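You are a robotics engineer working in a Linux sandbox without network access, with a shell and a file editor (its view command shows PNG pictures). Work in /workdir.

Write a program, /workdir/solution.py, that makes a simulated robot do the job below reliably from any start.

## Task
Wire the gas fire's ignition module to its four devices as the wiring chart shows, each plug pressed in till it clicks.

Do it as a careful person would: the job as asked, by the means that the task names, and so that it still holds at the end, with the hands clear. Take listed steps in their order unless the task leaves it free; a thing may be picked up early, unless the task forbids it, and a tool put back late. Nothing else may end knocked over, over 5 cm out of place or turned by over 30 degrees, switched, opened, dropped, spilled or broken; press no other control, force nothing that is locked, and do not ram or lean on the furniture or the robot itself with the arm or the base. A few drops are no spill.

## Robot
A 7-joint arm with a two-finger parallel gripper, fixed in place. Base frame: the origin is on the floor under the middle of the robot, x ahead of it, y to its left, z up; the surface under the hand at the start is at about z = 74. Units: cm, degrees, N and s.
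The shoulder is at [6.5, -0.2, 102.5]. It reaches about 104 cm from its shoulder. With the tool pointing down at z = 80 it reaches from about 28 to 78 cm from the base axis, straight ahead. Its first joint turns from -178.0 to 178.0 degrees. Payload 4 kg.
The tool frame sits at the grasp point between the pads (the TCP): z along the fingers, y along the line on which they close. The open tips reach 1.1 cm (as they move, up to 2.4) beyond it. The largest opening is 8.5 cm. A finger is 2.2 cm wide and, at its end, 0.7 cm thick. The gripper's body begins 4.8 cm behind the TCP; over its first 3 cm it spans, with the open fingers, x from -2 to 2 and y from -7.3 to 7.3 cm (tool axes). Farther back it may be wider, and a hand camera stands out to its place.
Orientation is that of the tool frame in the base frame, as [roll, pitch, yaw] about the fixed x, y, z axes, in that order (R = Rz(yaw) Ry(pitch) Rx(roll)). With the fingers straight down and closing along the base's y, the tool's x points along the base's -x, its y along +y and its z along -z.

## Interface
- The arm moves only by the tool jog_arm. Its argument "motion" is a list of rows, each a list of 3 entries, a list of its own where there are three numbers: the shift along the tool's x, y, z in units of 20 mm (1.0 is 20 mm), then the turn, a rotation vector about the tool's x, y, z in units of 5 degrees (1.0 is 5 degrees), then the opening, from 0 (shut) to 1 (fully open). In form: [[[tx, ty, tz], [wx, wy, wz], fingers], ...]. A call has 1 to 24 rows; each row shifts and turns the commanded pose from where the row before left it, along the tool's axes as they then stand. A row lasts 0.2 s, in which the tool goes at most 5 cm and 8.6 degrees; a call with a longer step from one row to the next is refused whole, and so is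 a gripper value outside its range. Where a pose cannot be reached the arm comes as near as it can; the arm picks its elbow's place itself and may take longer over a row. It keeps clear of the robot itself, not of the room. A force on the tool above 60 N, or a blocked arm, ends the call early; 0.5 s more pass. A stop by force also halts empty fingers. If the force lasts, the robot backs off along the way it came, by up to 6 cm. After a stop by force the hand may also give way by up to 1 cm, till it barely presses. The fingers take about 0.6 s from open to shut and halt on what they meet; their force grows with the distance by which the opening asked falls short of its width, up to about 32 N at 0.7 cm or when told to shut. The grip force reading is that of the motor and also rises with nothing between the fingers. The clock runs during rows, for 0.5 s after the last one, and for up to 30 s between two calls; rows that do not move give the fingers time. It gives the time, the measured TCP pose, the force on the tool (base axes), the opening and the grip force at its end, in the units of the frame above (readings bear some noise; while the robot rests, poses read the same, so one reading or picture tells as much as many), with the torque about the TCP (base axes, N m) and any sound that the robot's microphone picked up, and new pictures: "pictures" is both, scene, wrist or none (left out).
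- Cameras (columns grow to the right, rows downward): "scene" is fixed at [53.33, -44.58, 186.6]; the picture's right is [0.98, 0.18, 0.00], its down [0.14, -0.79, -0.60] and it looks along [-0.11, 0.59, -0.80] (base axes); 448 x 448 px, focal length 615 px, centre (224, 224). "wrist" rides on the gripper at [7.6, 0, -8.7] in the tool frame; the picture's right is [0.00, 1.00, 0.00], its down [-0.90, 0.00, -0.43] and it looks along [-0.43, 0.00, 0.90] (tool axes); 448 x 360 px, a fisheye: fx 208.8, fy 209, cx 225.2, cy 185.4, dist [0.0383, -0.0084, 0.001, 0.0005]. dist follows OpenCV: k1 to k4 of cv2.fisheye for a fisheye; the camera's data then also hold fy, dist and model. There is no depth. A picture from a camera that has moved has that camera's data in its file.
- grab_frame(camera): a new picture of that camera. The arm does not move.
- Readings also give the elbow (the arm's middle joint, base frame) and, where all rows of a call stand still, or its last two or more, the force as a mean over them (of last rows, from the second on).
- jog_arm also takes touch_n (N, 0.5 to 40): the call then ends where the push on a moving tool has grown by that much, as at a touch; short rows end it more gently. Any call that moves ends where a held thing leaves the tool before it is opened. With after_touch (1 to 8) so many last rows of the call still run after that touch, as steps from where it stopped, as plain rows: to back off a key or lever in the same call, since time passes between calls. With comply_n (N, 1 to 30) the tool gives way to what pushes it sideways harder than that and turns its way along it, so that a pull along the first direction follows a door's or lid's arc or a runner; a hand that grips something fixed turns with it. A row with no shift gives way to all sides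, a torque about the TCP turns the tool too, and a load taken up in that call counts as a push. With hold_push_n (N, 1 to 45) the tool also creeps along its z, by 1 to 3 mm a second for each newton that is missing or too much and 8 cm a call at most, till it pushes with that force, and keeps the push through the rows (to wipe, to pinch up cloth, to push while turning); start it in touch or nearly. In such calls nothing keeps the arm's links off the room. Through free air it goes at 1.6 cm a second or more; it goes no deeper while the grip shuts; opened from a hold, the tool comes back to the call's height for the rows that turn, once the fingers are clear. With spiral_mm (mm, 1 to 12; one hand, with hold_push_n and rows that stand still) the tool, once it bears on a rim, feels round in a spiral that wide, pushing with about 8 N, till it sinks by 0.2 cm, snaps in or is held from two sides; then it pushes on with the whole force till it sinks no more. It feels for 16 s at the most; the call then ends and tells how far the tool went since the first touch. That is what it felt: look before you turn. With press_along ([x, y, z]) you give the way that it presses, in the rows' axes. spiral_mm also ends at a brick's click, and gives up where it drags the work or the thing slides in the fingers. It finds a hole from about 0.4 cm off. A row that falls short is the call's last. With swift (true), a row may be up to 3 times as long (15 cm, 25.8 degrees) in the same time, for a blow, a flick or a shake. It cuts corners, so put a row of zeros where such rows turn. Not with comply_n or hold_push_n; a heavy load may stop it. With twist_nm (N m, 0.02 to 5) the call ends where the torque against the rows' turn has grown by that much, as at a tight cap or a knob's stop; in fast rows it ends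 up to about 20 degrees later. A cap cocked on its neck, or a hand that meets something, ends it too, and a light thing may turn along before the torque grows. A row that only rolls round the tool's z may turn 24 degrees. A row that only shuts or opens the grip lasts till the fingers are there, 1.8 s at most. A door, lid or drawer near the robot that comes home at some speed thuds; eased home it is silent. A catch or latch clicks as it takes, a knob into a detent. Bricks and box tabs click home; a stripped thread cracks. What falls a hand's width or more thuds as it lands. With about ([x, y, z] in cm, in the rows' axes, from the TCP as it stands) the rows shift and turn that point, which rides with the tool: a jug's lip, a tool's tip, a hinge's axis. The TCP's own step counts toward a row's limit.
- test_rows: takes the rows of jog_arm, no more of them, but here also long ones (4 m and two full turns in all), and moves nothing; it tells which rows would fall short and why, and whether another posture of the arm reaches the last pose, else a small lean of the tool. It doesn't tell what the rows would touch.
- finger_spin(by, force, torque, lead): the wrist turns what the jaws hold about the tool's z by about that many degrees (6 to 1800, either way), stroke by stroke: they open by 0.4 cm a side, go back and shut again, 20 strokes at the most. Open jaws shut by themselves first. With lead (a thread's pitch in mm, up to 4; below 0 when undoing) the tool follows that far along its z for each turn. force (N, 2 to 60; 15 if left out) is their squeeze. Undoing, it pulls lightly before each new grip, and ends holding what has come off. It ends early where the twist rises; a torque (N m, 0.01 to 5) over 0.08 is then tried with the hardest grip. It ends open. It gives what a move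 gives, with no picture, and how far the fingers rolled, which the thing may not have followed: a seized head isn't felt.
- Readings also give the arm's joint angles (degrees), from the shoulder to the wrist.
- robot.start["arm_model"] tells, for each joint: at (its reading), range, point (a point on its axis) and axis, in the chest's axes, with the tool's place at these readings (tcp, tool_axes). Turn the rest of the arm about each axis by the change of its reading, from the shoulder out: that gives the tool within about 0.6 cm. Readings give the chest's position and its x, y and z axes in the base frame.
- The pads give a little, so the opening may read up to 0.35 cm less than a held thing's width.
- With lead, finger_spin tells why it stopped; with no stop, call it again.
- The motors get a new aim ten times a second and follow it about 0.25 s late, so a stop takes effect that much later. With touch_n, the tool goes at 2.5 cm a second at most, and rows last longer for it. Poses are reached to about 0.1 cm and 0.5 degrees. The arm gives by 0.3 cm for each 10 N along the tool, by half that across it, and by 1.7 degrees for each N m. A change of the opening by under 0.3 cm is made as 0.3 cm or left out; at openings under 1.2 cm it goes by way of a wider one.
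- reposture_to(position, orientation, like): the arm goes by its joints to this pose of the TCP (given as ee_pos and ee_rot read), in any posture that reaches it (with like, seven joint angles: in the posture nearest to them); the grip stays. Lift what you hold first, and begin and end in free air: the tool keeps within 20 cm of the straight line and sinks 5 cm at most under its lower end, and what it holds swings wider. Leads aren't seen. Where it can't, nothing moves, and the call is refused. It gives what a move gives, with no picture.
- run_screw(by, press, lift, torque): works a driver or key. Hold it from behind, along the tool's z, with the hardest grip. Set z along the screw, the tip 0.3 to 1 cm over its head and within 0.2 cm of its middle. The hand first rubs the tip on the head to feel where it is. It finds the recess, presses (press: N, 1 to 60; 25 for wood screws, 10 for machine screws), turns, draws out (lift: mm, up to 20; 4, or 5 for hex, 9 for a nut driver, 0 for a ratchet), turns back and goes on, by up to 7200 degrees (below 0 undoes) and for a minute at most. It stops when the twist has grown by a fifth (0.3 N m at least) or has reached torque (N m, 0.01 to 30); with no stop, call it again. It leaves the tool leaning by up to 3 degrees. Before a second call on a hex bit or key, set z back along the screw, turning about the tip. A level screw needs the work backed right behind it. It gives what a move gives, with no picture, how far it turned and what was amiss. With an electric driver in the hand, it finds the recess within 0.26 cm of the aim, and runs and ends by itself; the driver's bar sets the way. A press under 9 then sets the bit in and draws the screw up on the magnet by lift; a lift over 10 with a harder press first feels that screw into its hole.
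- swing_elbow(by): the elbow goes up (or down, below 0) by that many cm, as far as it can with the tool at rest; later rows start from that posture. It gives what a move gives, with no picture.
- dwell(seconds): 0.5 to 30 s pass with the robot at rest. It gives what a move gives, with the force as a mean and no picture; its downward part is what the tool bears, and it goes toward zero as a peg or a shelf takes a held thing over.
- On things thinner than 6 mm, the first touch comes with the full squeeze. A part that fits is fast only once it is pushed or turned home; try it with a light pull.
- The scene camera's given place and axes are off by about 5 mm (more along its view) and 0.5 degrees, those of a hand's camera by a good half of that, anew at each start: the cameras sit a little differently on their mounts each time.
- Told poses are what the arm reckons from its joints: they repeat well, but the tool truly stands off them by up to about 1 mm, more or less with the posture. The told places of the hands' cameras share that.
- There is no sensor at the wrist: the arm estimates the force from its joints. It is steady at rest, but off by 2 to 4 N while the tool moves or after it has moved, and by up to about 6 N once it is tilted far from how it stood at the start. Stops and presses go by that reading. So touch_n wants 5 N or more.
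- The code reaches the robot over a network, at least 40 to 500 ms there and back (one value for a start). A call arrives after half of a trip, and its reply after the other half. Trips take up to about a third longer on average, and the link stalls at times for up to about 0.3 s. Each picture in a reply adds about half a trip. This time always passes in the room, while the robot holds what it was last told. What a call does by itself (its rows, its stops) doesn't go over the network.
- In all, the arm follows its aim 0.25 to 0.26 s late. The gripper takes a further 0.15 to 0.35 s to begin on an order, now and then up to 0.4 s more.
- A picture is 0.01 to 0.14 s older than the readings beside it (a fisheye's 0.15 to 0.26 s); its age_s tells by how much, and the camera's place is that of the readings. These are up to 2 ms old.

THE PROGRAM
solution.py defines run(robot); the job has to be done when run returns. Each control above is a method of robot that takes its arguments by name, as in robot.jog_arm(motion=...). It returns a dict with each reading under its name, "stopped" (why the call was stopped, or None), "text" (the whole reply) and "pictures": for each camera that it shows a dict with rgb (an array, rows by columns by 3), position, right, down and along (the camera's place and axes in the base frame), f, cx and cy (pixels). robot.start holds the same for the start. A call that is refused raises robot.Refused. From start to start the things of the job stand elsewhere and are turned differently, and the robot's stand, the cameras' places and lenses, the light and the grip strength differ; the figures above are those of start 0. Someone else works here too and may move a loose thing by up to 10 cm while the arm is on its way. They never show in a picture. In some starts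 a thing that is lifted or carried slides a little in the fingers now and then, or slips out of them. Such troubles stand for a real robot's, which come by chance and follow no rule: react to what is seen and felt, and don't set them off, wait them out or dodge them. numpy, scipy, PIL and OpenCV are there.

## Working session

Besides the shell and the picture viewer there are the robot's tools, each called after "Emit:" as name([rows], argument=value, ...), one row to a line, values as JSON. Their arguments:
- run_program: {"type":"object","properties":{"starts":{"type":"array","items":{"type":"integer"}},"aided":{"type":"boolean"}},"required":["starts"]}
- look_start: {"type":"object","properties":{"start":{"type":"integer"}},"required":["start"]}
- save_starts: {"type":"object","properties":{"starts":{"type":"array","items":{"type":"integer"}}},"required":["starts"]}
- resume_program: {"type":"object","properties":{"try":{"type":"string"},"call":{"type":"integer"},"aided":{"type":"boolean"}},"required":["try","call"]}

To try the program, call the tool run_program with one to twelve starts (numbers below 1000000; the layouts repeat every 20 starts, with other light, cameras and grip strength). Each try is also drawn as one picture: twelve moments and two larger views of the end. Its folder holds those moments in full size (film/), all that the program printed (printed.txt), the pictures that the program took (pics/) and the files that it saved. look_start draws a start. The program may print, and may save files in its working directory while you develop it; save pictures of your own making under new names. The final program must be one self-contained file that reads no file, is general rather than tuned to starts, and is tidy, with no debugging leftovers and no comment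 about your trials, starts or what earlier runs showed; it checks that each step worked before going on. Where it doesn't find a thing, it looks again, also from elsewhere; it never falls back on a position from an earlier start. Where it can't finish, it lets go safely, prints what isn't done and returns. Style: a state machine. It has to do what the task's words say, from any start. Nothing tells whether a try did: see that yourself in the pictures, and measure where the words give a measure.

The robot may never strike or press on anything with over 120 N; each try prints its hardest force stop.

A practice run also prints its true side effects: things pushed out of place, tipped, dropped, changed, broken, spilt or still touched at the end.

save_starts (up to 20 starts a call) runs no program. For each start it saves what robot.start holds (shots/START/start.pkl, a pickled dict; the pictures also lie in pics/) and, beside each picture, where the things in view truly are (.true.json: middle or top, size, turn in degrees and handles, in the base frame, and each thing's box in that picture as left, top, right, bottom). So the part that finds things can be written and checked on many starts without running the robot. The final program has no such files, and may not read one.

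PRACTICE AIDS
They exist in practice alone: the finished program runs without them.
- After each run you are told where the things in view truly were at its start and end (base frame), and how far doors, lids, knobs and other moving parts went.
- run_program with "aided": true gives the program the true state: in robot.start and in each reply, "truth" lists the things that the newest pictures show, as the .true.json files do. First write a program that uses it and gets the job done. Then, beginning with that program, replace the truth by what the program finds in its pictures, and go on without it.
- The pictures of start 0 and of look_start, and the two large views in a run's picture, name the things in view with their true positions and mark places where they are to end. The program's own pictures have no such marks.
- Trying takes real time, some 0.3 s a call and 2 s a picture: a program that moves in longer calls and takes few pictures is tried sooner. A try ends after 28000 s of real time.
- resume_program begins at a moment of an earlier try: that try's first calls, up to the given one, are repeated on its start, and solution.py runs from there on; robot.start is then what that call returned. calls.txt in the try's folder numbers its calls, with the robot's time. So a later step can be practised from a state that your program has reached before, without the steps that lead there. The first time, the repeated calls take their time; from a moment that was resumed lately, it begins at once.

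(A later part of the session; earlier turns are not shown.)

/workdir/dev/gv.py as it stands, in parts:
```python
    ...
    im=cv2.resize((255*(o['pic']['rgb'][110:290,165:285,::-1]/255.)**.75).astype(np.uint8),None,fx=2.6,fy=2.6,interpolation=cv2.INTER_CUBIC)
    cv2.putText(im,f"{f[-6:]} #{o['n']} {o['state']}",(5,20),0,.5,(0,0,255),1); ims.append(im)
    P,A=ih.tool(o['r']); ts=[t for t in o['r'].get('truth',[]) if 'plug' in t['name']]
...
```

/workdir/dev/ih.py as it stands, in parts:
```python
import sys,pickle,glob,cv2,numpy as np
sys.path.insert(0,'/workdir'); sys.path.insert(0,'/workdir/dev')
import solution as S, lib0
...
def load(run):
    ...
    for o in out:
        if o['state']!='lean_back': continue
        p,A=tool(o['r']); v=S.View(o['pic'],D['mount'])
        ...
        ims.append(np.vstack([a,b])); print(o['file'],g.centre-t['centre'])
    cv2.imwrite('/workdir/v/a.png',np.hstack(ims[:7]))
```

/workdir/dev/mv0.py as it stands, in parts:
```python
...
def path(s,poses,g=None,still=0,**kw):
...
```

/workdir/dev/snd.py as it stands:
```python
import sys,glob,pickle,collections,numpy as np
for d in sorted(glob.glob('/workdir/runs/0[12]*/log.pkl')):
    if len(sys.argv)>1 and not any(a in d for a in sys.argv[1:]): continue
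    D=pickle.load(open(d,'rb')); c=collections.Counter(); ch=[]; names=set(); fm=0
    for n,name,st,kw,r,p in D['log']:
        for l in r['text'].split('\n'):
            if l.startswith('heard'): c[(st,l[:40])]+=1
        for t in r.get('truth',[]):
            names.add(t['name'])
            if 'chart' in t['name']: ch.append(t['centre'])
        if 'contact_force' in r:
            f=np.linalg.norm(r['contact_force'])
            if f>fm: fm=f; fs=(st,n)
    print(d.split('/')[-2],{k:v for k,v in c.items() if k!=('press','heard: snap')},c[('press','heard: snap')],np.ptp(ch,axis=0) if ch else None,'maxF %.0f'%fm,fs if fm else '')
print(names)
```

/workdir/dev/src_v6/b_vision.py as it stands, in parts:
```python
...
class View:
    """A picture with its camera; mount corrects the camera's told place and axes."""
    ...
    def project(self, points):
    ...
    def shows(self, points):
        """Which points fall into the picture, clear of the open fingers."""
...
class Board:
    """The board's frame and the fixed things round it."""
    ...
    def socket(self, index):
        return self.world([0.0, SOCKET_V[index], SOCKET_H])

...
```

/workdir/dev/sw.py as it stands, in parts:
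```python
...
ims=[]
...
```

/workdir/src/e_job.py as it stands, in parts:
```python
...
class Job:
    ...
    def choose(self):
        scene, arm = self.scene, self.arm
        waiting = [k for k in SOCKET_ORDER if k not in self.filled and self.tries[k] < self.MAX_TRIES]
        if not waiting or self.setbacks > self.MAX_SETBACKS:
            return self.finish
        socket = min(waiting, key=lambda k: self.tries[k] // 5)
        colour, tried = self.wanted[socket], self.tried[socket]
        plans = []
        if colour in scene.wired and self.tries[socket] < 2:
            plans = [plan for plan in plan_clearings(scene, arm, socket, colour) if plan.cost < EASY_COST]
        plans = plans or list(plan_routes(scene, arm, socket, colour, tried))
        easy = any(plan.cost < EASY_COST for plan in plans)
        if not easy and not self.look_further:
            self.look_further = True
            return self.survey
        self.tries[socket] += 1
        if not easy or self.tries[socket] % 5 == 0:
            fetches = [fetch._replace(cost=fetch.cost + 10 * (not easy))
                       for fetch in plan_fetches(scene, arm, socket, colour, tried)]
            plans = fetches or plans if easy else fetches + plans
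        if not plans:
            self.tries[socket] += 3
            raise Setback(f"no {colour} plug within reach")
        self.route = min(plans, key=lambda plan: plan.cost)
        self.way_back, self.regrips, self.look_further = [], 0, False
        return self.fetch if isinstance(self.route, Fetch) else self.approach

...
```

Emit:
run_program(starts=[41,44,45,53,54,55,56,59,66,68,72,77], aided=true)

```text
start 41: the program ran to its end; ended at 1071 s after 363 calls; force stops 0; side effects: none; picture: runs/023_start41/film.png
truly, at the start (base frame, cm): red lead middle [67.0, 34.9, 74.3]; red plug middle [55.9, 31.5, 74.6], turned -45.0 degrees; red plug middle [63.8, 23.8, 74.6], turned -45.0 degrees; blue lead middle [46.5, 48.1, 74.3]; blue plug middle [37.3, 41.1, 74.6], turned -24.0 degrees; blue plug middle [47.3, 36.6, 74.6], turned -24.0 degrees; yellow lead middle [43.7, 55.4, 74.4]; yellow plug middle [32.2, 57.2, 74.6], turned -70.0 degrees; yellow plug middle [35.9, 46.8, 74.7], turned -71.0 degrees; green lead middle [77.9, 20.3, 74.3]; green plug middle [66.8, 17.2, 74.6], turned -46.0 degrees; green plug middle [74.4, 9.2, 74.6], turned -46.0 degrees
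truly, at the end (base frame, cm): red lead middle [36.1, 29.7, 80.8]; red plug middle [30.2, 28.2, 79.1], turned -108.0 degrees; red plug middle [35.4, 23.1, 79.0], turned 121.0 degrees; blue lead middle [33.6, 30.8, 82.5]; blue plug middle [23.9, 34.5, 79.0], turned -110.0 degrees; blue plug middle [38.3, 20.1, 79.0], turned 137.0 degrees; yellow lead middle [51.3, 12.2, 81.2]; yellow plug middle [41.3, 17.1, 79.0], turned 146.0 degrees; yellow plug middle [55.7, 2.7, 79.0], turned 18.0 degrees; green lead middle [50.1, 9.9, 81.4]; green plug middle [49.4, 9.1, 79.0], turned -25.0 degrees; green plug middle [44.3, 14.2, 79.0], turned -33.0 degrees
RESULT filled 8 tries [1, 1, 2, 1, 2, 1, 2, 1] real 1939

start 44: the program ran to its end; ended at 1034 s after 352 calls; force stops 0; side effects: none; picture: runs/023_start44/film.png
truly, at the start (base frame, cm): red lead middle [57.7, 38.1, 74.3]; red plug middle [46.9, 35.0, 74.6], turned -44.0 degrees; red plug middle [54.8, 27.4, 74.6], turned -44.0 degrees; blue lead middle [55.4, 37.8, 74.3]; blue plug middle [43.8, 37.0, 74.6], turned -58.0 degrees; blue plug middle [49.7, 27.7, 74.6], turned -58.0 degrees; yellow lead middle [42.6, 54.4, 74.3]; yellow plug middle [32.9, 49.4, 74.6], turned -39.0 degrees; yellow plug middle [41.4, 42.4, 74.6], turned -39.0 degrees; green lead middle [66.9, 24.1, 74.3]; green plug middle [59.9, 14.9, 74.6], turned -10.0 degrees; green plug middle [70.7, 13.1, 74.6], turned -10.0 degrees
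truly, at the end (base frame, cm): red lead middle [29.7, 24.0, 82.5]; red plug middle [23.2, 28.1, 79.0], turned -106.0 degrees; red plug middle [28.3, 23.0, 79.1], turned 121.0 degrees; blue lead middle [26.2, 30.7, 81.2]; blue plug middle [16.8, 34.5, 79.0], turned -108.0 degrees; blue plug middle [31.3, 20.1, 79.0], turned 121.0 degrees; yellow lead middle [43.9, 12.3, 81.0]; yellow plug middle [34.2, 17.1, 79.0], turned 137.0 degrees; yellow plug middle [48.7, 2.7, 79.0], turned 18.0 degrees; green lead middle [42.9, 10.8, 81.3]; green plug middle [42.3, 9.1, 79.0], turned -16.0 degrees; green plug middle [37.2, 14.1, 79.0], turned -42.0 degrees
RESULT filled 8 tries [1, 1, 2, 1, 2, 1, 2, 1] real 1943

start 45: the program ran to its end; ended at 977 s after 406 calls; force stops 0; side effects: none; picture: runs/023_start45/film.png
truly, at the start (base frame, cm): red lead middle [58.9, -16.4, 74.4]; red plug middle [47.4, -15.2, 74.6], turned -68.0 degrees; red plug middle [51.6, -25.3, 74.6], turned -68.0 degrees; blue lead middle [60.5, -7.9, 74.3]; blue plug middle [53.4, 1.1, 74.6], turned -114.0 degrees; blue plug middle [49.0, -8.9, 74.7], turned -111.0 degrees; yellow lead middle [66.0, 12.7, 74.3]; yellow plug middle [55.9, 18.3, 74.6], turned -90.0 degrees; yellow plug middle [55.8, 7.3, 74.6], turned -90.0 degrees; green lead middle [54.9, -46.1, 74.3]; green plug middle [49.3, -36.1, 74.6], turned -122.0 degrees; green plug middle [43.4, -45.3, 74.6], turned -122.0 degrees
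truly, at the end (base frame, cm): red lead middle [35.3, -2.4, 79.4]; red plug middle [31.3, 3.5, 79.1], turned -179.0 degrees; red plug middle [31.3, -3.7, 79.0], turned 14.0 degrees; blue lead middle [31.9, 2.0, 81.5]; blue plug middle [31.3, -7.9, 79.0], turned -70.0 degrees; blue plug middle [31.3, 12.5, 79.0], turned -154.0 degrees; yellow lead middle [34.8, -22.8, 81.1]; yellow plug middle [31.3, -12.1, 79.0], turned 94.0 degrees; yellow plug middle [31.3, -32.5, 79.0], turned -30.0 degrees; green lead middle [29.0, -16.1, 84.5]; green plug middle [31.3, -16.3, 79.0], turned 64.0 degrees; green plug middle [31.3, -23.5, 79.0], turned -65.0 degrees
RESULT filled 8 tries [1, 1, 2, 3, 1, 1, 2, 1] real 2025

start 53: the program ran to its end; ended at 1558 s after 657 calls; force stops 0; side effects: none; picture: runs/023_start53/film.png
truly, at the start (base frame, cm): red lead middle [67.3, 24.6, 74.3]; red plug middle [55.8, 23.5, 74.6], turned -56.0 degrees; red plug middle [61.9, 14.4, 74.6], turned -56.0 degrees; blue lead middle [51.2, 37.5, 74.3]; blue plug middle [41.3, 31.5, 74.6], turned -30.0 degrees; blue plug middle [50.8, 26.0, 74.6], turned -30.0 degrees; yellow lead middle [38.9, 45.5, 74.3]; yellow plug middle [28.1, 41.6, 74.6], turned -42.0 degrees; yellow plug middle [36.3, 34.3, 74.6], turned -42.0 degrees; green lead middle [77.3, 11.5, 74.3]; green plug middle [68.1, 4.6, 74.6], turned -25.0 degrees; green plug middle [78.1, 0.0, 74.6], turned -25.0 degrees; wiring chart middle [69.0, 48.4, 87.3], turned -44.0 degrees
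truly, at the end (base frame, cm): red lead middle [36.2, 22.0, 80.7]; red plug middle [30.3, 21.0, 79.1], turned -124.0 degrees; red plug middle [35.4, 16.0, 79.0], turned 134.0 degrees; blue lead middle [34.4, 24.0, 84.0]; blue plug middle [23.9, 27.4, 79.0], turned -108.0 degrees; blue plug middle [38.3, 13.0, 79.0], turned 30.0 degrees; yellow lead middle [48.9, 3.6, 81.1]; yellow plug middle [41.3, 10.1, 79.0], turned 53.0 degrees; yellow plug middle [55.7, -4.4, 79.0], turned 17.0 degrees; green lead middle [46.3, 7.7, 81.0]; green plug middle [49.4, 1.9, 79.1], turned -132.0 degrees; green plug middle [44.3, 7.1, 79.1], turned 40.0 degrees
RESULT filled 8 tries [6, 1, 2, 1, 2, 1, 2, 1] real 2980

start 54: the program ran to its end; ended at 943 s after 396 calls; force stops 0; side effects: none; picture: runs/023_start54/film.png
truly, at the start (base frame, cm): red lead middle [72.3, 29.7, 74.3]; red plug middle [60.8, 31.0, 74.6], turned -68.0 degrees; red plug middle [64.9, 20.8, 74.6], turned -68.0 degrees; blue lead middle [61.5, 46.0, 74.3]; blue plug middle [50.9, 42.3, 74.6], turned -37.0 degrees; blue plug middle [59.7, 35.6, 74.6], turned -38.0 degrees; yellow lead middle [41.9, 61.1, 74.3]; yellow plug middle [34.0, 52.7, 74.6], turned -15.0 degrees; yellow plug middle [44.7, 49.9, 74.6], turned -15.0 degrees; green lead middle [85.0, 25.8, 74.3]; green plug middle [76.2, 18.4, 74.6], turned -22.0 degrees; green plug middle [86.4, 14.3, 74.6], turned -22.0 degrees
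truly, at the end (base frame, cm): red lead middle [43.7, 30.0, 82.5]; red plug middle [37.3, 28.1, 79.0], turned -115.0 degrees; red plug middle [42.4, 23.0, 79.0], turned 108.0 degrees; blue lead middle [41.1, 31.4, 83.2]; blue plug middle [31.0, 34.5, 79.0], turned -112.0 degrees; blue plug middle [45.4, 20.1, 79.0], turned 65.0 degrees; yellow lead middle [58.4, 12.2, 80.8]; yellow plug middle [48.4, 17.2, 79.1], turned 142.0 degrees; yellow plug middle [62.8, 2.7, 79.0], turned 26.0 degrees; green lead middle [49.0, 9.5, 83.6]; green plug middle [56.4, 9.1, 79.0], turned -19.0 degrees; green plug middle [51.4, 14.1, 79.0], turned -104.0 degrees
RESULT filled 8 tries [1, 1, 2, 1, 2, 1, 1, 2] real 1841

start 55: the program ran to its end; ended at 1001 s after 387 calls; force stops 0; side effects: none; picture: runs/023_start55/film.png
truly, at the start (base frame, cm): red lead middle [62.1, -17.7, 74.4]; red plug middle [55.6, -8.2, 74.7], turned -115.0 degrees; red plug middle [50.6, -18.0, 74.6], turned -117.0 degrees; blue lead middle [59.4, -6.6, 74.3]; blue plug middle [49.2, -1.2, 74.6], turned -90.0 degrees; blue plug middle [49.3, -12.2, 74.6], turned -90.0 degrees; yellow lead middle [55.2, 8.0, 74.3]; yellow plug middle [48.0, 17.0, 74.6], turned -113.0 degrees; yellow plug middle [43.7, 6.9, 74.6], turned -113.0 degrees; green lead middle [67.2, -32.0, 74.3]; green plug middle [57.6, -25.3, 74.6], turned -95.0 degrees; green plug middle [56.6, -36.2, 74.6], turned -95.0 degrees
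truly, at the end (base frame, cm): red lead middle [36.8, -4.8, 81.5]; red plug middle [31.3, -1.5, 79.0], turned 175.0 degrees; red plug middle [31.3, -8.8, 79.0], turned 79.0 degrees; blue lead middle [35.6, -2.1, 82.6]; blue plug middle [31.3, 7.5, 79.0], turned -156.0 degrees; blue plug middle [31.3, -13.0, 79.1], turned 86.0 degrees; yellow lead middle [35.2, -28.0, 81.6]; yellow plug middle [31.3, -17.1, 79.0], turned 101.0 degrees; yellow plug middle [31.3, -37.5, 79.0], turned -33.0 degrees; green lead middle [35.9, -27.3, 81.0]; green plug middle [31.3, -21.3, 79.0], turned 65.0 degrees; green plug middle [31.3, -28.5, 79.0], turned -48.0 degrees
RESULT filled 8 tries [3, 1, 1, 1, 2, 1, 2, 1] real 1863

start 56: the program ran to its end; ended at 1165 s after 426 calls; force stops 0; side effects: none; picture: runs/023_start56/film.png
truly, at the start (base frame, cm): red lead middle [69.6, 35.7, 74.3]; red plug middle [59.1, 31.5, 74.6], turned -39.0 degrees; red plug middle [67.6, 24.6, 74.6], turned -39.0 degrees; blue lead middle [57.9, 44.3, 74.3]; blue plug middle [47.0, 48.1, 74.6], turned -81.0 degrees; blue plug middle [48.7, 37.2, 74.6], turned -81.0 degrees; yellow lead middle [41.7, 64.8, 74.3]; yellow plug middle [33.9, 56.3, 74.6], turned -14.0 degrees; yellow plug middle [44.6, 53.6, 74.6], turned -14.0 degrees; green lead middle [74.0, 26.9, 74.3]; green plug middle [62.5, 26.2, 74.6], turned -58.0 degrees; green plug middle [68.3, 16.8, 74.6], turned -58.0 degrees
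truly, at the end (base frame, cm): red lead middle [41.1, 34.4, 83.3]; red plug middle [33.9, 31.7, 79.1], turned -109.0 degrees; red plug middle [38.9, 26.7, 79.1], turned 31.0 degrees; blue lead middle [36.9, 33.2, 84.5]; blue plug middle [27.4, 38.0, 79.0], turned -104.0 degrees; blue plug middle [41.9, 23.6, 79.0], turned -49.0 degrees; yellow lead middle [55.5, 16.7, 84.7]; yellow plug middle [44.9, 20.7, 79.0], turned -115.0 degrees; yellow plug middle [59.3, 6.2, 79.0], turned 22.0 degrees; green lead middle [55.4, 18.3, 84.6]; green plug middle [47.8, 17.7, 79.0], turned -120.0 degrees; green plug middle [52.9, 12.6, 79.0], turned 8.0 degrees
RESULT filled 8 tries [1, 2, 2, 1, 1, 6, 1, 1] real 2356

start 59: the program ran to its end; ended at 891 s after 344 calls; force stops 0; side effects: none; picture: runs/023_start59/film.png
truly, at the start (base frame, cm): red lead middle [57.9, 33.3, 74.3]; red plug middle [46.5, 31.4, 74.6], turned -52.0 degrees; red plug middle [53.2, 22.7, 74.6], turned -52.0 degrees; blue lead middle [47.5, 50.8, 74.3]; blue plug middle [36.6, 47.1, 74.6], turned -43.0 degrees; blue plug middle [44.6, 39.6, 74.6], turned -43.0 degrees; yellow lead middle [33.7, 67.9, 74.3]; yellow plug middle [26.8, 58.6, 74.6], turned -9.0 degrees; yellow plug middle [37.6, 57.0, 74.6], turned -9.0 degrees; green lead middle [75.1, 22.4, 74.3]; green plug middle [67.6, 22.6, 74.6], turned -79.0 degrees; green plug middle [69.7, 11.8, 74.6], turned -79.0 degrees
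truly, at the end (base frame, cm): red lead middle [33.1, 33.5, 81.6]; red plug middle [26.7, 31.7, 79.0], turned -117.0 degrees; red plug middle [31.8, 26.6, 79.0], turned 113.0 degrees; blue lead middle [29.8, 34.3, 83.1]; blue plug middle [20.4, 38.1, 79.0], turned -104.0 degrees; blue plug middle [34.8, 23.6, 79.0], turned 160.0 degrees; yellow lead middle [47.8, 15.7, 81.1]; yellow plug middle [37.8, 20.7, 79.0], turned 145.0 degrees; yellow plug middle [52.2, 6.2, 79.0], turned 15.0 degrees; green lead middle [40.3, 16.4, 84.7]; green plug middle [40.7, 17.7, 79.0], turned 56.0 degrees; green plug middle [45.8, 12.6, 79.0], turned -13.0 degrees
RESULT filled 8 tries [2, 1, 2, 1, 2, 1, 1, 1] real 1732

start 66: the program ran to its end; ended at 967 s after 392 calls; force stops 0; side effects: none; picture: runs/023_start66/film.png
truly, at the start (base frame, cm): red lead middle [59.6, -8.2, 74.3]; red plug middle [48.2, -7.1, 74.6], turned -67.0 degrees; red plug middle [52.4, -17.3, 74.6], turned -67.0 degrees; blue lead middle [59.8, -7.2, 74.4]; blue plug middle [49.6, -2.0, 74.6], turned -83.0 degrees; blue plug middle [49.8, -13.3, 74.6], turned -89.0 degrees; yellow lead middle [58.7, 15.6, 74.3]; yellow plug middle [47.3, 17.8, 74.6], turned -72.0 degrees; yellow plug middle [50.6, 7.3, 74.6], turned -72.0 degrees; green lead middle [58.6, -42.2, 74.3]; green plug middle [47.9, -37.8, 74.6], turned -84.0 degrees; green plug middle [49.0, -48.8, 74.6], turned -84.0 degrees; wiring chart middle [77.7, -17.2, 87.3], turned -93.0 degrees
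truly, at the end (base frame, cm): red lead middle [36.0, -4.7, 80.2]; red plug middle [31.3, -1.5, 79.0], turned 169.0 degrees; red plug middle [31.3, -8.7, 79.0], turned 101.0 degrees; blue lead middle [35.5, -2.1, 81.9]; blue plug middle [31.3, 7.5, 79.0], turned -164.0 degrees; blue plug middle [31.3, -12.9, 79.0], turned 86.0 degrees; yellow lead middle [33.9, -27.3, 82.5]; yellow plug middle [31.3, -17.1, 79.0], turned 11.0 degrees; yellow plug middle [31.3, -37.6, 79.1], turned -26.0 degrees; green lead middle [34.4, -25.9, 81.1]; green plug middle [31.3, -28.5, 79.0], turned -78.0 degrees; green plug middle [31.3, -21.3, 79.0], turned -115.0 degrees
RESULT filled 8 tries [1, 1, 2, 2, 2, 1, 2, 1] real 1826

start 68: the program ran to its end; ended at 937 s after 381 calls; force stops 0; side effects: none; picture: runs/023_start68/film.png
truly, at the start (base frame, cm): red lead middle [61.7, 39.6, 74.3]; red plug middle [54.6, 30.5, 74.6], turned -17.0 degrees; red plug middle [65.3, 28.6, 74.6], turned -9.0 degrees; blue lead middle [60.1, 37.5, 74.4]; blue plug middle [49.0, 34.4, 74.6], turned -45.0 degrees; blue plug middle [56.6, 26.5, 74.6], turned -46.0 degrees; yellow lead middle [52.4, 55.5, 74.3]; yellow plug middle [43.5, 49.0, 74.6], turned -31.0 degrees; yellow plug middle [52.9, 43.4, 74.6], turned -31.0 degrees; green lead middle [85.3, 25.8, 74.3]; green plug middle [73.6, 22.3, 74.6], turned -9.0 degrees; green plug middle [84.5, 20.6, 74.6], turned -9.0 degrees
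truly, at the end (base frame, cm): red lead middle [47.6, 26.7, 82.9]; red plug middle [40.9, 24.6, 79.0], turned -107.0 degrees; red plug middle [46.0, 19.5, 79.0], turned 18.0 degrees; blue lead middle [44.6, 25.9, 84.0]; blue plug middle [34.5, 31.0, 79.0], turned -111.0 degrees; blue plug middle [48.9, 16.5, 79.0], turned 111.0 degrees; yellow lead middle [61.5, 8.8, 81.0]; yellow plug middle [51.9, 13.6, 79.0], turned 137.0 degrees; yellow plug middle [66.3, -0.8, 79.0], turned 22.0 degrees; green lead middle [56.4, 8.8, 84.7]; green plug middle [60.0, 5.5, 79.0], turned -8.0 degrees; green plug middle [54.8, 10.6, 79.0], turned -109.0 degrees
RESULT filled 8 tries [1, 1, 2, 2, 2, 1, 1, 1] real 1957

start 72: the program ran to its end; ended at 1058 s after 408 calls; force stops 0; side effects: none; picture: runs/023_start72/film.png
truly, at the start (base frame, cm): red lead middle [62.7, -17.8, 74.3]; red plug middle [53.0, -10.7, 74.6], turned -92.0 degrees; red plug middle [52.7, -21.7, 74.6], turned -92.0 degrees; blue lead middle [54.8, -10.0, 74.3]; blue plug middle [44.3, -5.1, 74.6], turned -87.0 degrees; blue plug middle [45.0, -16.1, 74.6], turned -87.0 degrees; yellow lead middle [54.1, 24.5, 74.3]; yellow plug middle [43.3, 28.5, 74.6], turned -82.0 degrees; yellow plug middle [44.8, 17.6, 74.6], turned -82.0 degrees; green lead middle [48.9, -47.5, 74.3]; green plug middle [44.2, -37.0, 74.6], turned -128.0 degrees; green plug middle [37.5, -45.7, 74.6], turned -128.0 degrees; wiring chart middle [78.7, -6.9, 87.3], turned -94.0 degrees
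truly, at the end (base frame, cm): red lead middle [32.0, -4.6, 80.8]; red plug middle [31.3, 3.5, 79.0], turned -178.0 degrees; red plug middle [31.3, -3.7, 79.0], turned -158.0 degrees; blue lead middle [35.4, 2.8, 81.8]; blue plug middle [31.3, 12.5, 79.0], turned -154.0 degrees; blue plug middle [31.3, -7.9, 79.0], turned 88.0 degrees; yellow lead middle [33.7, -22.1, 82.7]; yellow plug middle [31.3, -12.1, 79.0], turned 4.0 degrees; yellow plug middle [31.3, -32.5, 79.0], turned -29.0 degrees; green lead middle [33.6, -19.5, 81.0]; green plug middle [31.3, -23.5, 79.0], turned -65.0 degrees; green plug middle [31.3, -16.3, 79.0], turned -115.0 degrees
RESULT filled 8 tries [2, 1, 2, 2, 2, 1, 2, 1] real 2001

start 77: the program ran to its end; ended at 1116 s after 452 calls; force stops 0; side effects: none; picture: runs/023_start77/film.png
truly, at the start (base frame, cm): red lead middle [56.1, -3.4, 74.3]; red plug middle [47.2, 4.7, 74.6], turned -104.0 degrees; red plug middle [45.4, -6.2, 74.6], turned -104.0 degrees; blue lead middle [55.7, 7.2, 74.4]; blue plug middle [44.5, 10.1, 74.6], turned -72.0 degrees; blue plug middle [47.5, -0.8, 74.6], turned -79.0 degrees; yellow lead middle [59.3, 16.9, 74.4]; yellow plug middle [53.9, 27.2, 74.6], turned -125.0 degrees; yellow plug middle [47.8, 18.2, 74.6], turned -122.0 degrees; green lead middle [56.7, -27.2, 74.3]; green plug middle [46.4, -22.1, 74.6], turned -88.0 degrees; green plug middle [46.8, -33.1, 74.6], turned -88.0 degrees; wiring chart middle [77.9, -11.4, 87.3], turned -96.0 degrees
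truly, at the end (base frame, cm): red lead middle [31.5, 0.7, 81.6]; red plug middle [31.3, 8.5, 79.0], turned -161.0 degrees; red plug middle [31.3, 1.3, 79.0], turned 55.0 degrees; blue lead middle [36.0, 7.1, 80.6]; blue plug middle [31.3, 17.5, 79.0], turned -146.0 degrees; blue plug middle [31.3, -2.8, 79.3], turned -6.0 degrees; yellow lead middle [33.2, -19.2, 81.2]; yellow plug middle [31.3, -27.6, 79.1], turned -24.0 degrees; yellow plug middle [31.3, -7.1, 79.0], turned -174.0 degrees; green lead middle [33.3, -12.7, 86.2]; green plug middle [31.3, -11.3, 79.0], turned 65.0 degrees; green plug middle [31.3, -18.5, 79.0], turned -43.0 degrees
RESULT filled 8 tries [2, 1, 1, 2, 2, 1, 2, 1] real 2427
```

```bash
cd /workdir && python3 dev/odd.py 023 170 | grep -v "END .* 4\.99\]\|END .* 5\.09\]"; python3 dev/snd.py 023_
```

```text
== 023_start41
   3/1 SWEPT 243 261
   4/1 RESULT filled 8 tries [1, 1, 2, 1, 2, 1, 2, 1] real 1939
== 023_start44
   2/1 #141 jog_ t=431 p=[43.36 26.37 76.87] F=[-0.7 -0.1  0.7] w=1.32 J=[ 54  44  21 103 -10  37 -90] stopped in row 3: touch
   3/1 SWEPT 231 249
   4/1 RESULT filled 8 tries [1, 1, 2, 1, 2, 1, 2, 1] real 1943
== 023_start45
   5/1 FLATTEN 0.70 2.38/-2 3.19/-2 3.21/-1 3.20/5 3.20/11 2.95/13 2.82/17 2.31/12 2.34/-1 2.34/-1
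   1/1 #104 jog_ t=262 p=[47.49 -2.33 77.74] F=[-2.2 -0.1 -0.3] w=1.33 J=[  5  38  12 112 -15  31 -43] stopped in row 3: touch
   1/1 set_down: the plug landed on something
   1/1 [recover] #104
   1/1 #105 jog_ t=263 p=[47.51 -2.31 77.74] F=[-2.8  1.2 -0.1] w=1.33 J=[  5  38  12 112 -15  31 -43] stopped in row 1: touch
   1/2 #121 jog_ t=316 p=[45.11  7.08 77.36] F=[-1.   1.8 -1.3] w=1.33 J=[ 24  37   1 120  42  26  58] stopped in row 3: touch
   1/2 FLATTEN 0.70 2.43/-0 3.12/-0 3.08/1 3.02/6 2.86/9 2.64/9 2.64/15 2.62/21 2.25/22 2.27/4 2.28/4
   1/2 long press 18
   2/1  cost 0.0 az 69; seat [19.8  21.46] az 49 straight -0 cost 1.8 ASIDE blue flip 0
   2/2  cost 0.0 az 58; seat [27.38 24.35] az 39 straight -0 cost 2.4 ASIDE blue flip 0
   3/1 SWEPT 285 303
   4/1 RESULT filled 8 tries [1, 1, 2, 3, 1, 1, 2, 1] real 2025
== 023_start53
   6/1 press: no click
   6/1 long press 42
   6/1 #77 jog_ t=168 p=[68.19  3.14 78.11] F=[ 1.1 -1.1  4.2] w=1.28 J=[ 51  83  62  65  -6  60 -98] stopped in row 3: touch
   6/1 set_down: the plug landed on something
   6/1 [recover] #77
   6/1 #78 jog_ t=169 p=[68.2   3.12 78.1 ] F=[ 0.4 -0.9  3.4] w=1.28 J=[ 51  82  62  65  -7  59 -98] stopped in row 2: touch
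   6/2 regrip: the plug will not sit well in the jaws
   6/2 [recover] #108
   6/3 regrip: the plug will not sit well in the jaws
   6/3 [recover] #140
   6/4 check_grip: the plug is not in the jaws
   6/4 [recover] #158
   6/4 #169 jog_ t=420 p=[68.8   7.36 76.37] F=[ 0.   1.6 -0.7] w=3.04 J=[ 14  60  18  62 -18  60 -51] stopped in row 7: touch
   6/4 FETCH 6 [ 17.52 -23.39   2.6 ] tilt 0.0 to [array([ 17.52, -23.39,  13.  ]), array([ 17.73, -15.  ,  13.  ]), array([ 14.8 , -15.  ,   4.45])] cost 3.4 w 3.04
   5/1 FLATTEN 0.73 2.42/-0 3.18/-0 3.16/-0 3.13/5 3.08/8 2.96/12 2.92/16 2.81/20 2.22/15 2.24/1 2.26/1
   5/1 SWEPT 208 226
   5/1 long press 22
   1/2 FLATTEN 0.75 2.41/-3 3.12/-4 3.14/-4 3.04/-1 2.93/3 2.91/7 2.89/12 2.85/17 2.64/19 2.22/16 2.25/-1 2.27/-2
   1/2 long press 18
   3/1 FLATTEN 0.70 2.45/-1 3.09/-0 3.10/-0 3.07/5 3.04/10 2.82/12 2.48/12 2.51/1 2.53/1
   3/1 aim: the plug has slid in the jaws
   3/1 FLATTEN 0.77 2.45/1 3.25/-0 3.23/-0 3.14/5 2.86/6 2.86/12 2.85/17 2.73/21 2.21/18 2.22/2 2.22/1
   3/1 SWEPT 467 485
   6/6 FLATTEN 1.12 2.45/-1 3.57/-1 3.55/-1 3.44/2 3.08/3 2.83/3 2.61/3 2.53/7 2.56/-0 2.56/-0
   6/6 SWEPT 616 634
   6/6 RESULT filled 8 tries [6, 1, 2, 1, 2, 1, 2, 1] real 2980
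== 023_start54
   6/1 FLATTEN 0.70 2.41/-2 3.06/-2 3.08/-2 2.94/1 2.89/5 2.88/9 2.87/13 2.83/17 2.79/19 2.65/23 2.19/20 2.22/1 2.22/2
   3/1 SWEPT 257 275
   4/1 aim: the plug is not in the jaws
   4/1 [recover] #347
   4/2 RESULT filled 8 tries [1, 1, 2, 1, 2, 1, 1, 2] real 1841
== 023_start55
   6/1 FLATTEN 0.70 2.37/2 3.08/1 3.23/2 3.20/6 3.17/11 3.15/16 3.16/19 3.14/23 3.11/28 3.04/32 3.13/2
   6/1 regrip: the plug will not lie flat
   6/1 [recover] #37
   6/2 #68 jog_ t=160 p=[ 48.91 -38.73  77.23] F=[-0.4  0.   2.7] w=0.80 J=[   9   78   54   76    3   54 -106] stopped in row 1: the held thing left the tool
   6/2 FLATTEN 0.70 2.53/1 3.16/-1 3.24/2 3.20/7 3.17/12 3.16/16 3.14/21 3.16/26 3.15/31 3.09/37 3.23/3
   6/2 regrip: the plug will not lie flat
   6/2 [recover] #68
   4/1 RESULT filled 8 tries [3, 1, 1, 1, 2, 1, 2, 1] real 1863
== 023_start56
   5/1 st 1.0 az 8; seat [ 24.03 -15.63] az 19 straight -45 cost 1.6 ASIDE red flip 180
   2/1 FLATTEN 0.70 2.51/-0 3.10/-1 3.11/-1 2.86/3 2.86/8 2.82/13 2.59/14 2.49/17 2.52/1 2.52/1
   3/1 #239 jog_ t=613 p=[46.64 36.59 89.2 ] F=[-2.2 -4.  -0.1] w=1.28 J=[ 64  44  41  79 -30  68 -80] stopped in row 7: touch
   3/1 set_down: stopped in row 7: touch
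   3/1 [recover] #239
   3/2 #256 jog_ t=668 p=[44.4  39.25 89.23] F=[-2.3 -3.5 -2. ] w=1.33 J=[ 71  45  36  77 -14  66 -85] stopped in row 9: touch
   3/2 set_down: stopped in row 9: touch
   3/2 [recover] #256
   3/2 #261 jog_ t=682 p=[44.26 38.79 90.77] F=[-2.8 -3.5 -2.7] w=2.61 J=[ 71  43  36  77 -12  67 -85] stopped in row 5: touch
   3/2 #266 jog_ t=689 p=[43.12 37.28 92.09] F=[-4.4 -7.6 -6.5] w=2.61 J=[  69   44   43   75  -24   77 -123] stopped in row 4: the arm was blocked
   3/3 #282 jog_ t=732 p=[44.51 38.23 92.74] F=[-1.9 -3.3 -2.2] w=1.28 J=[ 57  39  23  75 -15  70 -87] stopped in row 8: touch
   3/3 set_down: stopped in row 8: touch
   3/3 [recover] #282
   3/4 #299 jog_ t=786 p=[44.23 37.85 93.06] F=[-2.4 -4.1 -3.3] w=1.33 J=[ 54  37  16  76 -10  69 -93] stopped in row 8: touch
   3/4 set_down: stopped in row 8: touch
   3/4 [recover] #299
   3/4 #310 jog_ t=841 p=[39.11 46.66 76.27] F=[ 0.1 -2.2  2.7] w=3.04 J=[ 42  56 -25  78  27  52  52] stopped in row 7: touch
   3/4 FETCH 3 [14.37 20.46  2.6 ] tilt 0.0 to [array([14.37, 20.46, 16.  ]), array([16.14, 19.47, 16.  ]), array([12.52, 20.11,  5.35])] cost 4.4 w 2.96
   3/6 RESULT filled 8 tries [1, 2, 2, 1, 1, 6, 1, 1] real 2356
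== 023_start59
   6/2 MISSED red plug [ 12.39 -11.55   0.6 ] -52.0 90
   4/1 RESULT filled 8 tries [2, 1, 2, 1, 2, 1, 1, 1] real 1732
== 023_start66
   1/2 FLATTEN 0.80 2.39/-0 3.24/-1 3.24/-1 3.21/5 3.21/10 2.98/13 2.84/13 2.54/14 2.44/18 2.46/0 2.46/-0
   2/1 ost 0.3 az 11; seat [25.68  6.45] az -14 straight 0 cost 1.9 ASIDE blue flip 180
   3/1 SWEPT 270 288
   4/1 RESULT filled 8 tries [1, 1, 2, 2, 2, 1, 2, 1] real 1826
== 023_start68
   1/2 MISSED blue plug [12.71 14.85  0.6 ] -40.0 90
   2/1 ost 0.0 az 3; seat [14.53 -6.85] az 33 straight -45 cost 2.5 ASIDE blue flip 180
   2/1 MISSED blue plug [12.71 14.85  0.6 ] -42.0 90
   2/2 #166 jog_ t=428 p=[61.   28.55 76.41] F=[3.73 2.46 0.24] w=1.28 J=[ 83  79  58  89   0  27 -93] stopped in row 3: the held thing left the tool
   3/1 FLATTEN 0.74 2.47/1 3.16/1 3.16/1 3.08/6 2.84/6 2.74/10 2.74/15 2.71/20 2.64/23 2.20/19 2.24/2 2.24/1
   3/1 SWEPT 273 291
   4/1 RESULT filled 8 tries [1, 1, 2, 2, 2, 1, 1, 1] real 1957
== 023_start72
   2/1 FLATTEN 1.04 2.47/-0 3.43/-0 3.45/-0 3.25/3 3.01/4 2.78/7 2.55/9 2.25/9 2.26/0 2.25/-0
   2/1 FLATTEN 1.04 2.25/-0 3.49/-1 3.53/1 3.40/7 3.35/12 3.30/19 3.27/24 3.24/31 3.46/7
   2/1 regrip: the plug will not lie flat
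   2/1 [recover] #177
   2/2 #192 jog_ t=505 p=[50.57 -2.3  76.93] F=[-1.7  0.5 -0.5] w=1.80 J=[  5  41  10 107 -10  32 -49] stopped in row 4: touch
   3/1 SWEPT 287 305
   4/1 RESULT filled 8 tries [2, 1, 2, 2, 2, 1, 2, 1] real 2001
== 023_start77
   6/1 #32 jog_ t=83 p=[ 48.74 -28.7   77.2 ] F=[ 0.13 -0.23 12.78] w=0.72 J=[  12   70   33   81   24   61 -128] stopped in row 3: the held thing left the tool
   6/1 FLATTEN 0.70 2.48/1 3.17/1 3.24/2 3.23/9 3.20/13 3.03/7 2.94/10 2.81/14 2.73/18 2.68/22 2.23/18 2.31/5 2.31/5
   6/1 FLATTEN 0.70 2.38/-0 2.88/1 3.14/0 3.37/2 3.37/9 3.36/14 3.35/19 3.33/25 3.32/31 2.21/15 2.23/1 2.23/0
   6/1 #64 jog_ t=130 p=[ 48.74 -29.41  76.22] F=[ 3.57  2.77 21.29] w=1.15 J=[  12   71   34   80   23   60 -128] stopped in row 3: the held thing left the tool
   6/1 FLATTEN 0.70 2.23/-0 3.17/-0 3.15/0 3.08/3 2.98/9 2.90/13 2.88/17 2.78/21 2.73/26 2.22/21 2.24/1 2.24/0
   6/1 FLATTEN 0.70 2.24/0 3.10/-0 3.17/3 3.17/9 3.16/15 2.86/15 2.64/17 2.44/19 2.46/3 2.45/3
   6/1 FLATTEN 0.70
   6/1 regrip: the plug will not sit well in the jaws
   6/1 [recover] #76
   5/1 FLATTEN 0.70 2.44/-2 3.19/-2 3.19/-1 3.18/5 3.10/11 2.82/11 2.62/11 2.34/14 2.37/-1 2.37/-2
   2/1 cost 0.6 az 23; seat [22.25  4.04] az 44 straight 0 cost 1.6 ASIDE blue flip 180
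   3/1 SWEPT 317 335
   3/1 MISSED yellow plug [ 6.18 19.86  1.5 ] -167.0 65
   7/1 check_grip: the plug is not in the jaws
   7/1 [recover] #375
   7/1 MISSED blue plug [0.   2.25 5.3 ] -6.0 4
   END blue plug [0.   2.25 5.3 ] 4
   4/1 RESULT filled 8 tries [2, 1, 1, 2, 2, 1, 2, 1] real 2427
023_start41 {} 8 [0. 0. 0.] maxF 32 ('press', 162)
023_start44 {} 8 [0. 0. 0.] maxF 27 ('press', 341)
023_start45 {} 8 [0. 0. 0.] maxF 34 ('press', 40)
023_start53 {} 8 [0. 0. 0.] maxF 34 ('press', 69)
023_start54 {} 8 [0. 0. 0.] maxF 31 ('press', 54)
023_start55 {} 8 [0. 0. 0.] maxF 38 ('regrip', 65)
023_start56 {} 8 [0. 0. 0.] maxF 30 ('press', 381)
023_start59 {} 8 [0. 0. 0.] maxF 32 ('press', 264)
023_start66 {} 8 [0. 0. 0.] maxF 32 ('press', 74)
023_start68 {} 8 [0. 0. 0.] maxF 28 ('press', 75)
023_start72 {} 8 [0. 0. 0.] maxF 32 ('regrip', 176)
023_start77 {} 8 [0. 0. 0.] maxF 33 ('press', 344)
{'yellow plug', 'red plug', 'blue plug', 'blue lead', 'yellow lead', 'green lead', 'green plug', 'wiring chart', 'red lead'}
```

```bash
cd /workdir && sed -n '/SOCKET 3 try 1/,$p' runs/023_start77/dbg.txt | cut -c1-260
```

```text
  SOCKET 3 try 1 b [20.83  4.22  0.63] az-71 dip0 m0.92 | err [ 0.03 -0.06  0.03] ang 0 tilt 90 cost 3.8
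    pick tilt 0 open 3.0 cost 0.0 az -71; seat [20.5 18. ] az -45 straight -90 cost 3.0 
    check_grip #312: w 1.33 reserve 1.15 face [ 1.5  -1.38 -0.  ] true off [-0.1   0.01  0.07] tilt 90 
    carry [([18.0, 15.0, 4.0], -55), ([2.0, 9.0, 12.0], -97), ([-0.0, 2.0, 5.0], -97)] room/slack/drag [ 1.54 14.64  3.81] maxF 4
    aim #317: w 1.33 reserve 1.03 face [ 1.5  -1.31  0.11] true off [0.02 0.04 0.07] tilt 1 lean -97
    SWEPT 317 335
    press: -0.40/2 -0.54/2 0.28/0s 0.28/9 0.38/15 0.49/20 0.67/23 0.73/29! 0.88/33
[survey] #347
    MISSED yellow plug [ 6.18 19.86  1.5 ] -167.0 65
    t=816 filled [0, 1, 2, 3, 5, 6] loops {'r': '10/-4..0', 'b': '9/-0..8', 'g': '16/-1..6'} h [('b', 0.2, 3)]
[survey] #354
    t=846 filled [0, 1, 2, 3, 5, 6] loops {'r': '10/-2..3', 'b': '9/-0..8', 'g': '16/-1..6'} h [('b', 0.2, 3)]
  SOCKET 7 try 1 y [21.35 30.93  0.63] az80 dip-0 m0.92 | err [-0.01 -0.14  0.03] ang 0 tilt 90 cost 12.2
    pick tilt 0 open 3.0 cost 0.0 az 80; seat [ 25. -28.] az -60 straight -114 cost 10.2 
    check_grip #375: w 0.00 reserve -0.05 face None true off [-3.47  1.56  4.57] tilt 90 
check_grip: the plug is not in the jaws
[recover] #375
[survey] #376
      #384 repo [-46   3 -13 117   1  60  32]
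    MISSED blue plug [0.   2.25 5.3 ] -6.0 4
    t=945 filled [0, 1, 2, 3, 5, 6] loops {'r': '11/-4..1', 'b': '9/-0..8', 'g': '16/-1..6'} h [('b', 0.3, 4)]
  SOCKET 7 try 2 y [ 23.12 -21.77   0.63] az-32 dip0 m0.93 | err [-0.01 -0.05  0.03] ang 0 tilt 90 cost 2.9
    pick tilt 0 open 3.0 cost 0.0 az -32; seat [ 22. -36.] az -60 straight -122 cost 2.0 
    check_grip #394: w 1.33 reserve 1.08 face [ 1.5  -1.37 -0.05] true off [-0.01  0.01  0.07] tilt 90 
    carry [([19.0, -36.0, 4.0], -71), ([2.0, -29.0, 6.0], -115), ([0.0, -22.0, 5.0], -115)] room/slack/drag [ 1.47 25.31  0.  ] maxF 4
    aim #399: w 1.33 reserve 0.98 face [ 1.5  -1.33  0.02] true off [ 0.07 -0.02 -0.02] tilt 1 lean -115
    press: -0.53/1 0.33/0s 0.32/6 0.32/11 0.46/16 0.53/20 0.91/19! 0.91/26
[survey] #411
    y [12.34 -2.08  0.67] az70 dip-2 m0.83 | err [ 0.03 -0.04  0.07] ang 161 tilt 90
    MISSED blue plug [0.   2.25 5.3 ] -6.0 4
    t=1032 filled [0, 1, 2, 3, 5, 6, 7] loops {'r': '10/-4..0', 'b': '9/-1..9', 'y': '10/-0..12', 'g': '15/-1..6'} h [('b', 0.3, 4), ('y', 0.1, 2)]
  SOCKET 4 try 1 y [12.34 -2.08  0.63] az70 dip-0 m0.83 | err [ 0.03 -0.04  0.03] ang 161 tilt 90 cost 8.2
    pick tilt 0 open 3.0 cost 0.0 az 70; seat [17.5 -6. ] az 60 straight 90 cost 7.7 
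    check_grip #428: w 1.30 reserve 1.19 face [ 1.5  -1.38 -0.05] true off [ 0.04 -0.02  0.07] tilt 90 
    carry [([17.0, -5.0, 4.0], 50), ([11.0, -10.0, 6.0], 7), ([0.0, -2.0, 5.0], 7)] room/slack/drag [ 1.25 26.69  2.37] maxF 4
    aim #433: w 1.30 reserve 1.22 face [ 1.5  -1.41  0.  ] true off [ 0.05  0.08 -0.01] tilt 1 lean 7
    press: -0.50/4 0.43/10 0.59/14 0.94/13! 0.97/20 0.97/27
[survey] #443
      #451 repo [-47   3 -13 117   0  60  33]
    MISSED blue plug [0.   2.25 5.3 ] -6.0 4
    t=1109 filled [0, 1, 2, 3, 4, 5, 6, 7] loops {'r': '11/-4..0', 'b': '9/-0..8', 'y': '10/0..5', 'g': '15/-1..6'} h [('b', 0.3, 4), ('y', 0.1, 1)]
All eight plugs have clicked home.
END red plug [-0.01 13.55  5.  ] 0
END red plug [-0.    6.35  5.  ] 0
END blue plug [-0.02 22.55  5.  ] 1
END blue plug [0.   2.25 5.3 ] 4
END yellow plug [  0.04 -22.55   5.1 ] 1
END yellow plug [ 0.01 -2.05  5.  ] 1
END green plug [ 0.01 -6.25  5.  ] 0
END green plug [  0.02 -13.45   5.  ] 0
RESULT filled 8 tries [2, 1, 1, 2, 2, 1, 2, 1] real 2427
```

```bash
cd /workdir && cat dev/sw.py | head -30; python3 - <<'E'
import sys; sys.path.insert(0,'/workdir/dev')
import ih,cv2,numpy as np
S=ih.S
D,out=ih.load('023_start77'); b=S.Board(*D['board']); ims=[]
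for o in out:
    if 300<=o['n']<=362 or o['n']>445:
        v=S.View(o['pic'],D['mount']); p=b.socket(3)+S.UP*.5
        if not v.shows(p) and o['state']=='survey': continue
        if o['state'] in('approach','lean_back'): continue
        x,y=v.project(p).astype(int); h=45 if o['state']!='survey' else 30
        im=o['pic']['rgb'][max(y-h,0):y+h,max(x-h,0):x+h,::-1]
        im=cv2.resize((255*(im/255.)**.7).astype(np.uint8),(360,360),interpolation=cv2.INTER_CUBIC)
        cv2.putText(im,f"#{o['n']} {o['state']}",(5,20),0,.6,(0,0,255),2); ims.append(im)
while len(ims)%5: ims.append(ims[0]*0)
cv2.imwrite('/workdir/v/a.png',np.vstack([np.hstack(ims[k:k+5]) for k in range(0,len(ims),5)]))
E
```

```text
import sys,glob,re; sys.path.insert(0,'/workdir/dev')
import ih,cv2,numpy as np; S=ih.S
ims=[]
for d in sorted(glob.glob(f'/workdir/runs/{sys.argv[1]}_*')):
    f=d.split('/')[-1]; txt=''.join(open(x).read() for x in glob.glob(d+'/printed.txt')+glob.glob(d+'/dbg.txt'))
    ns=[int(n) for n in re.findall(r'SWEPT (\d+)',txt)]
    if not ns: continue
    D,out=ih.load(f)
    for n in ns:
        o=next(o for o in out if o['n']>n)
        im=cv2.resize((255*(o['pic']['rgb'][150:240,190:260,::-1]/255.)**.7).astype(np.uint8),None,fx=3.4,fy=3.4,interpolation=cv2.INTER_CUBIC)
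        cv2.putText(im,f"{f[9:]} #{o['n']}",(5,20),0,.6,(0,0,255),2); ims.append(im)
while len(ims)%8: ims.append(ims[0]*0)
cv2.imwrite('/workdir/v/a.png',np.vstack([np.hstack(ims[k:k+8]) for k in range(0,len(ims),8)]))
```

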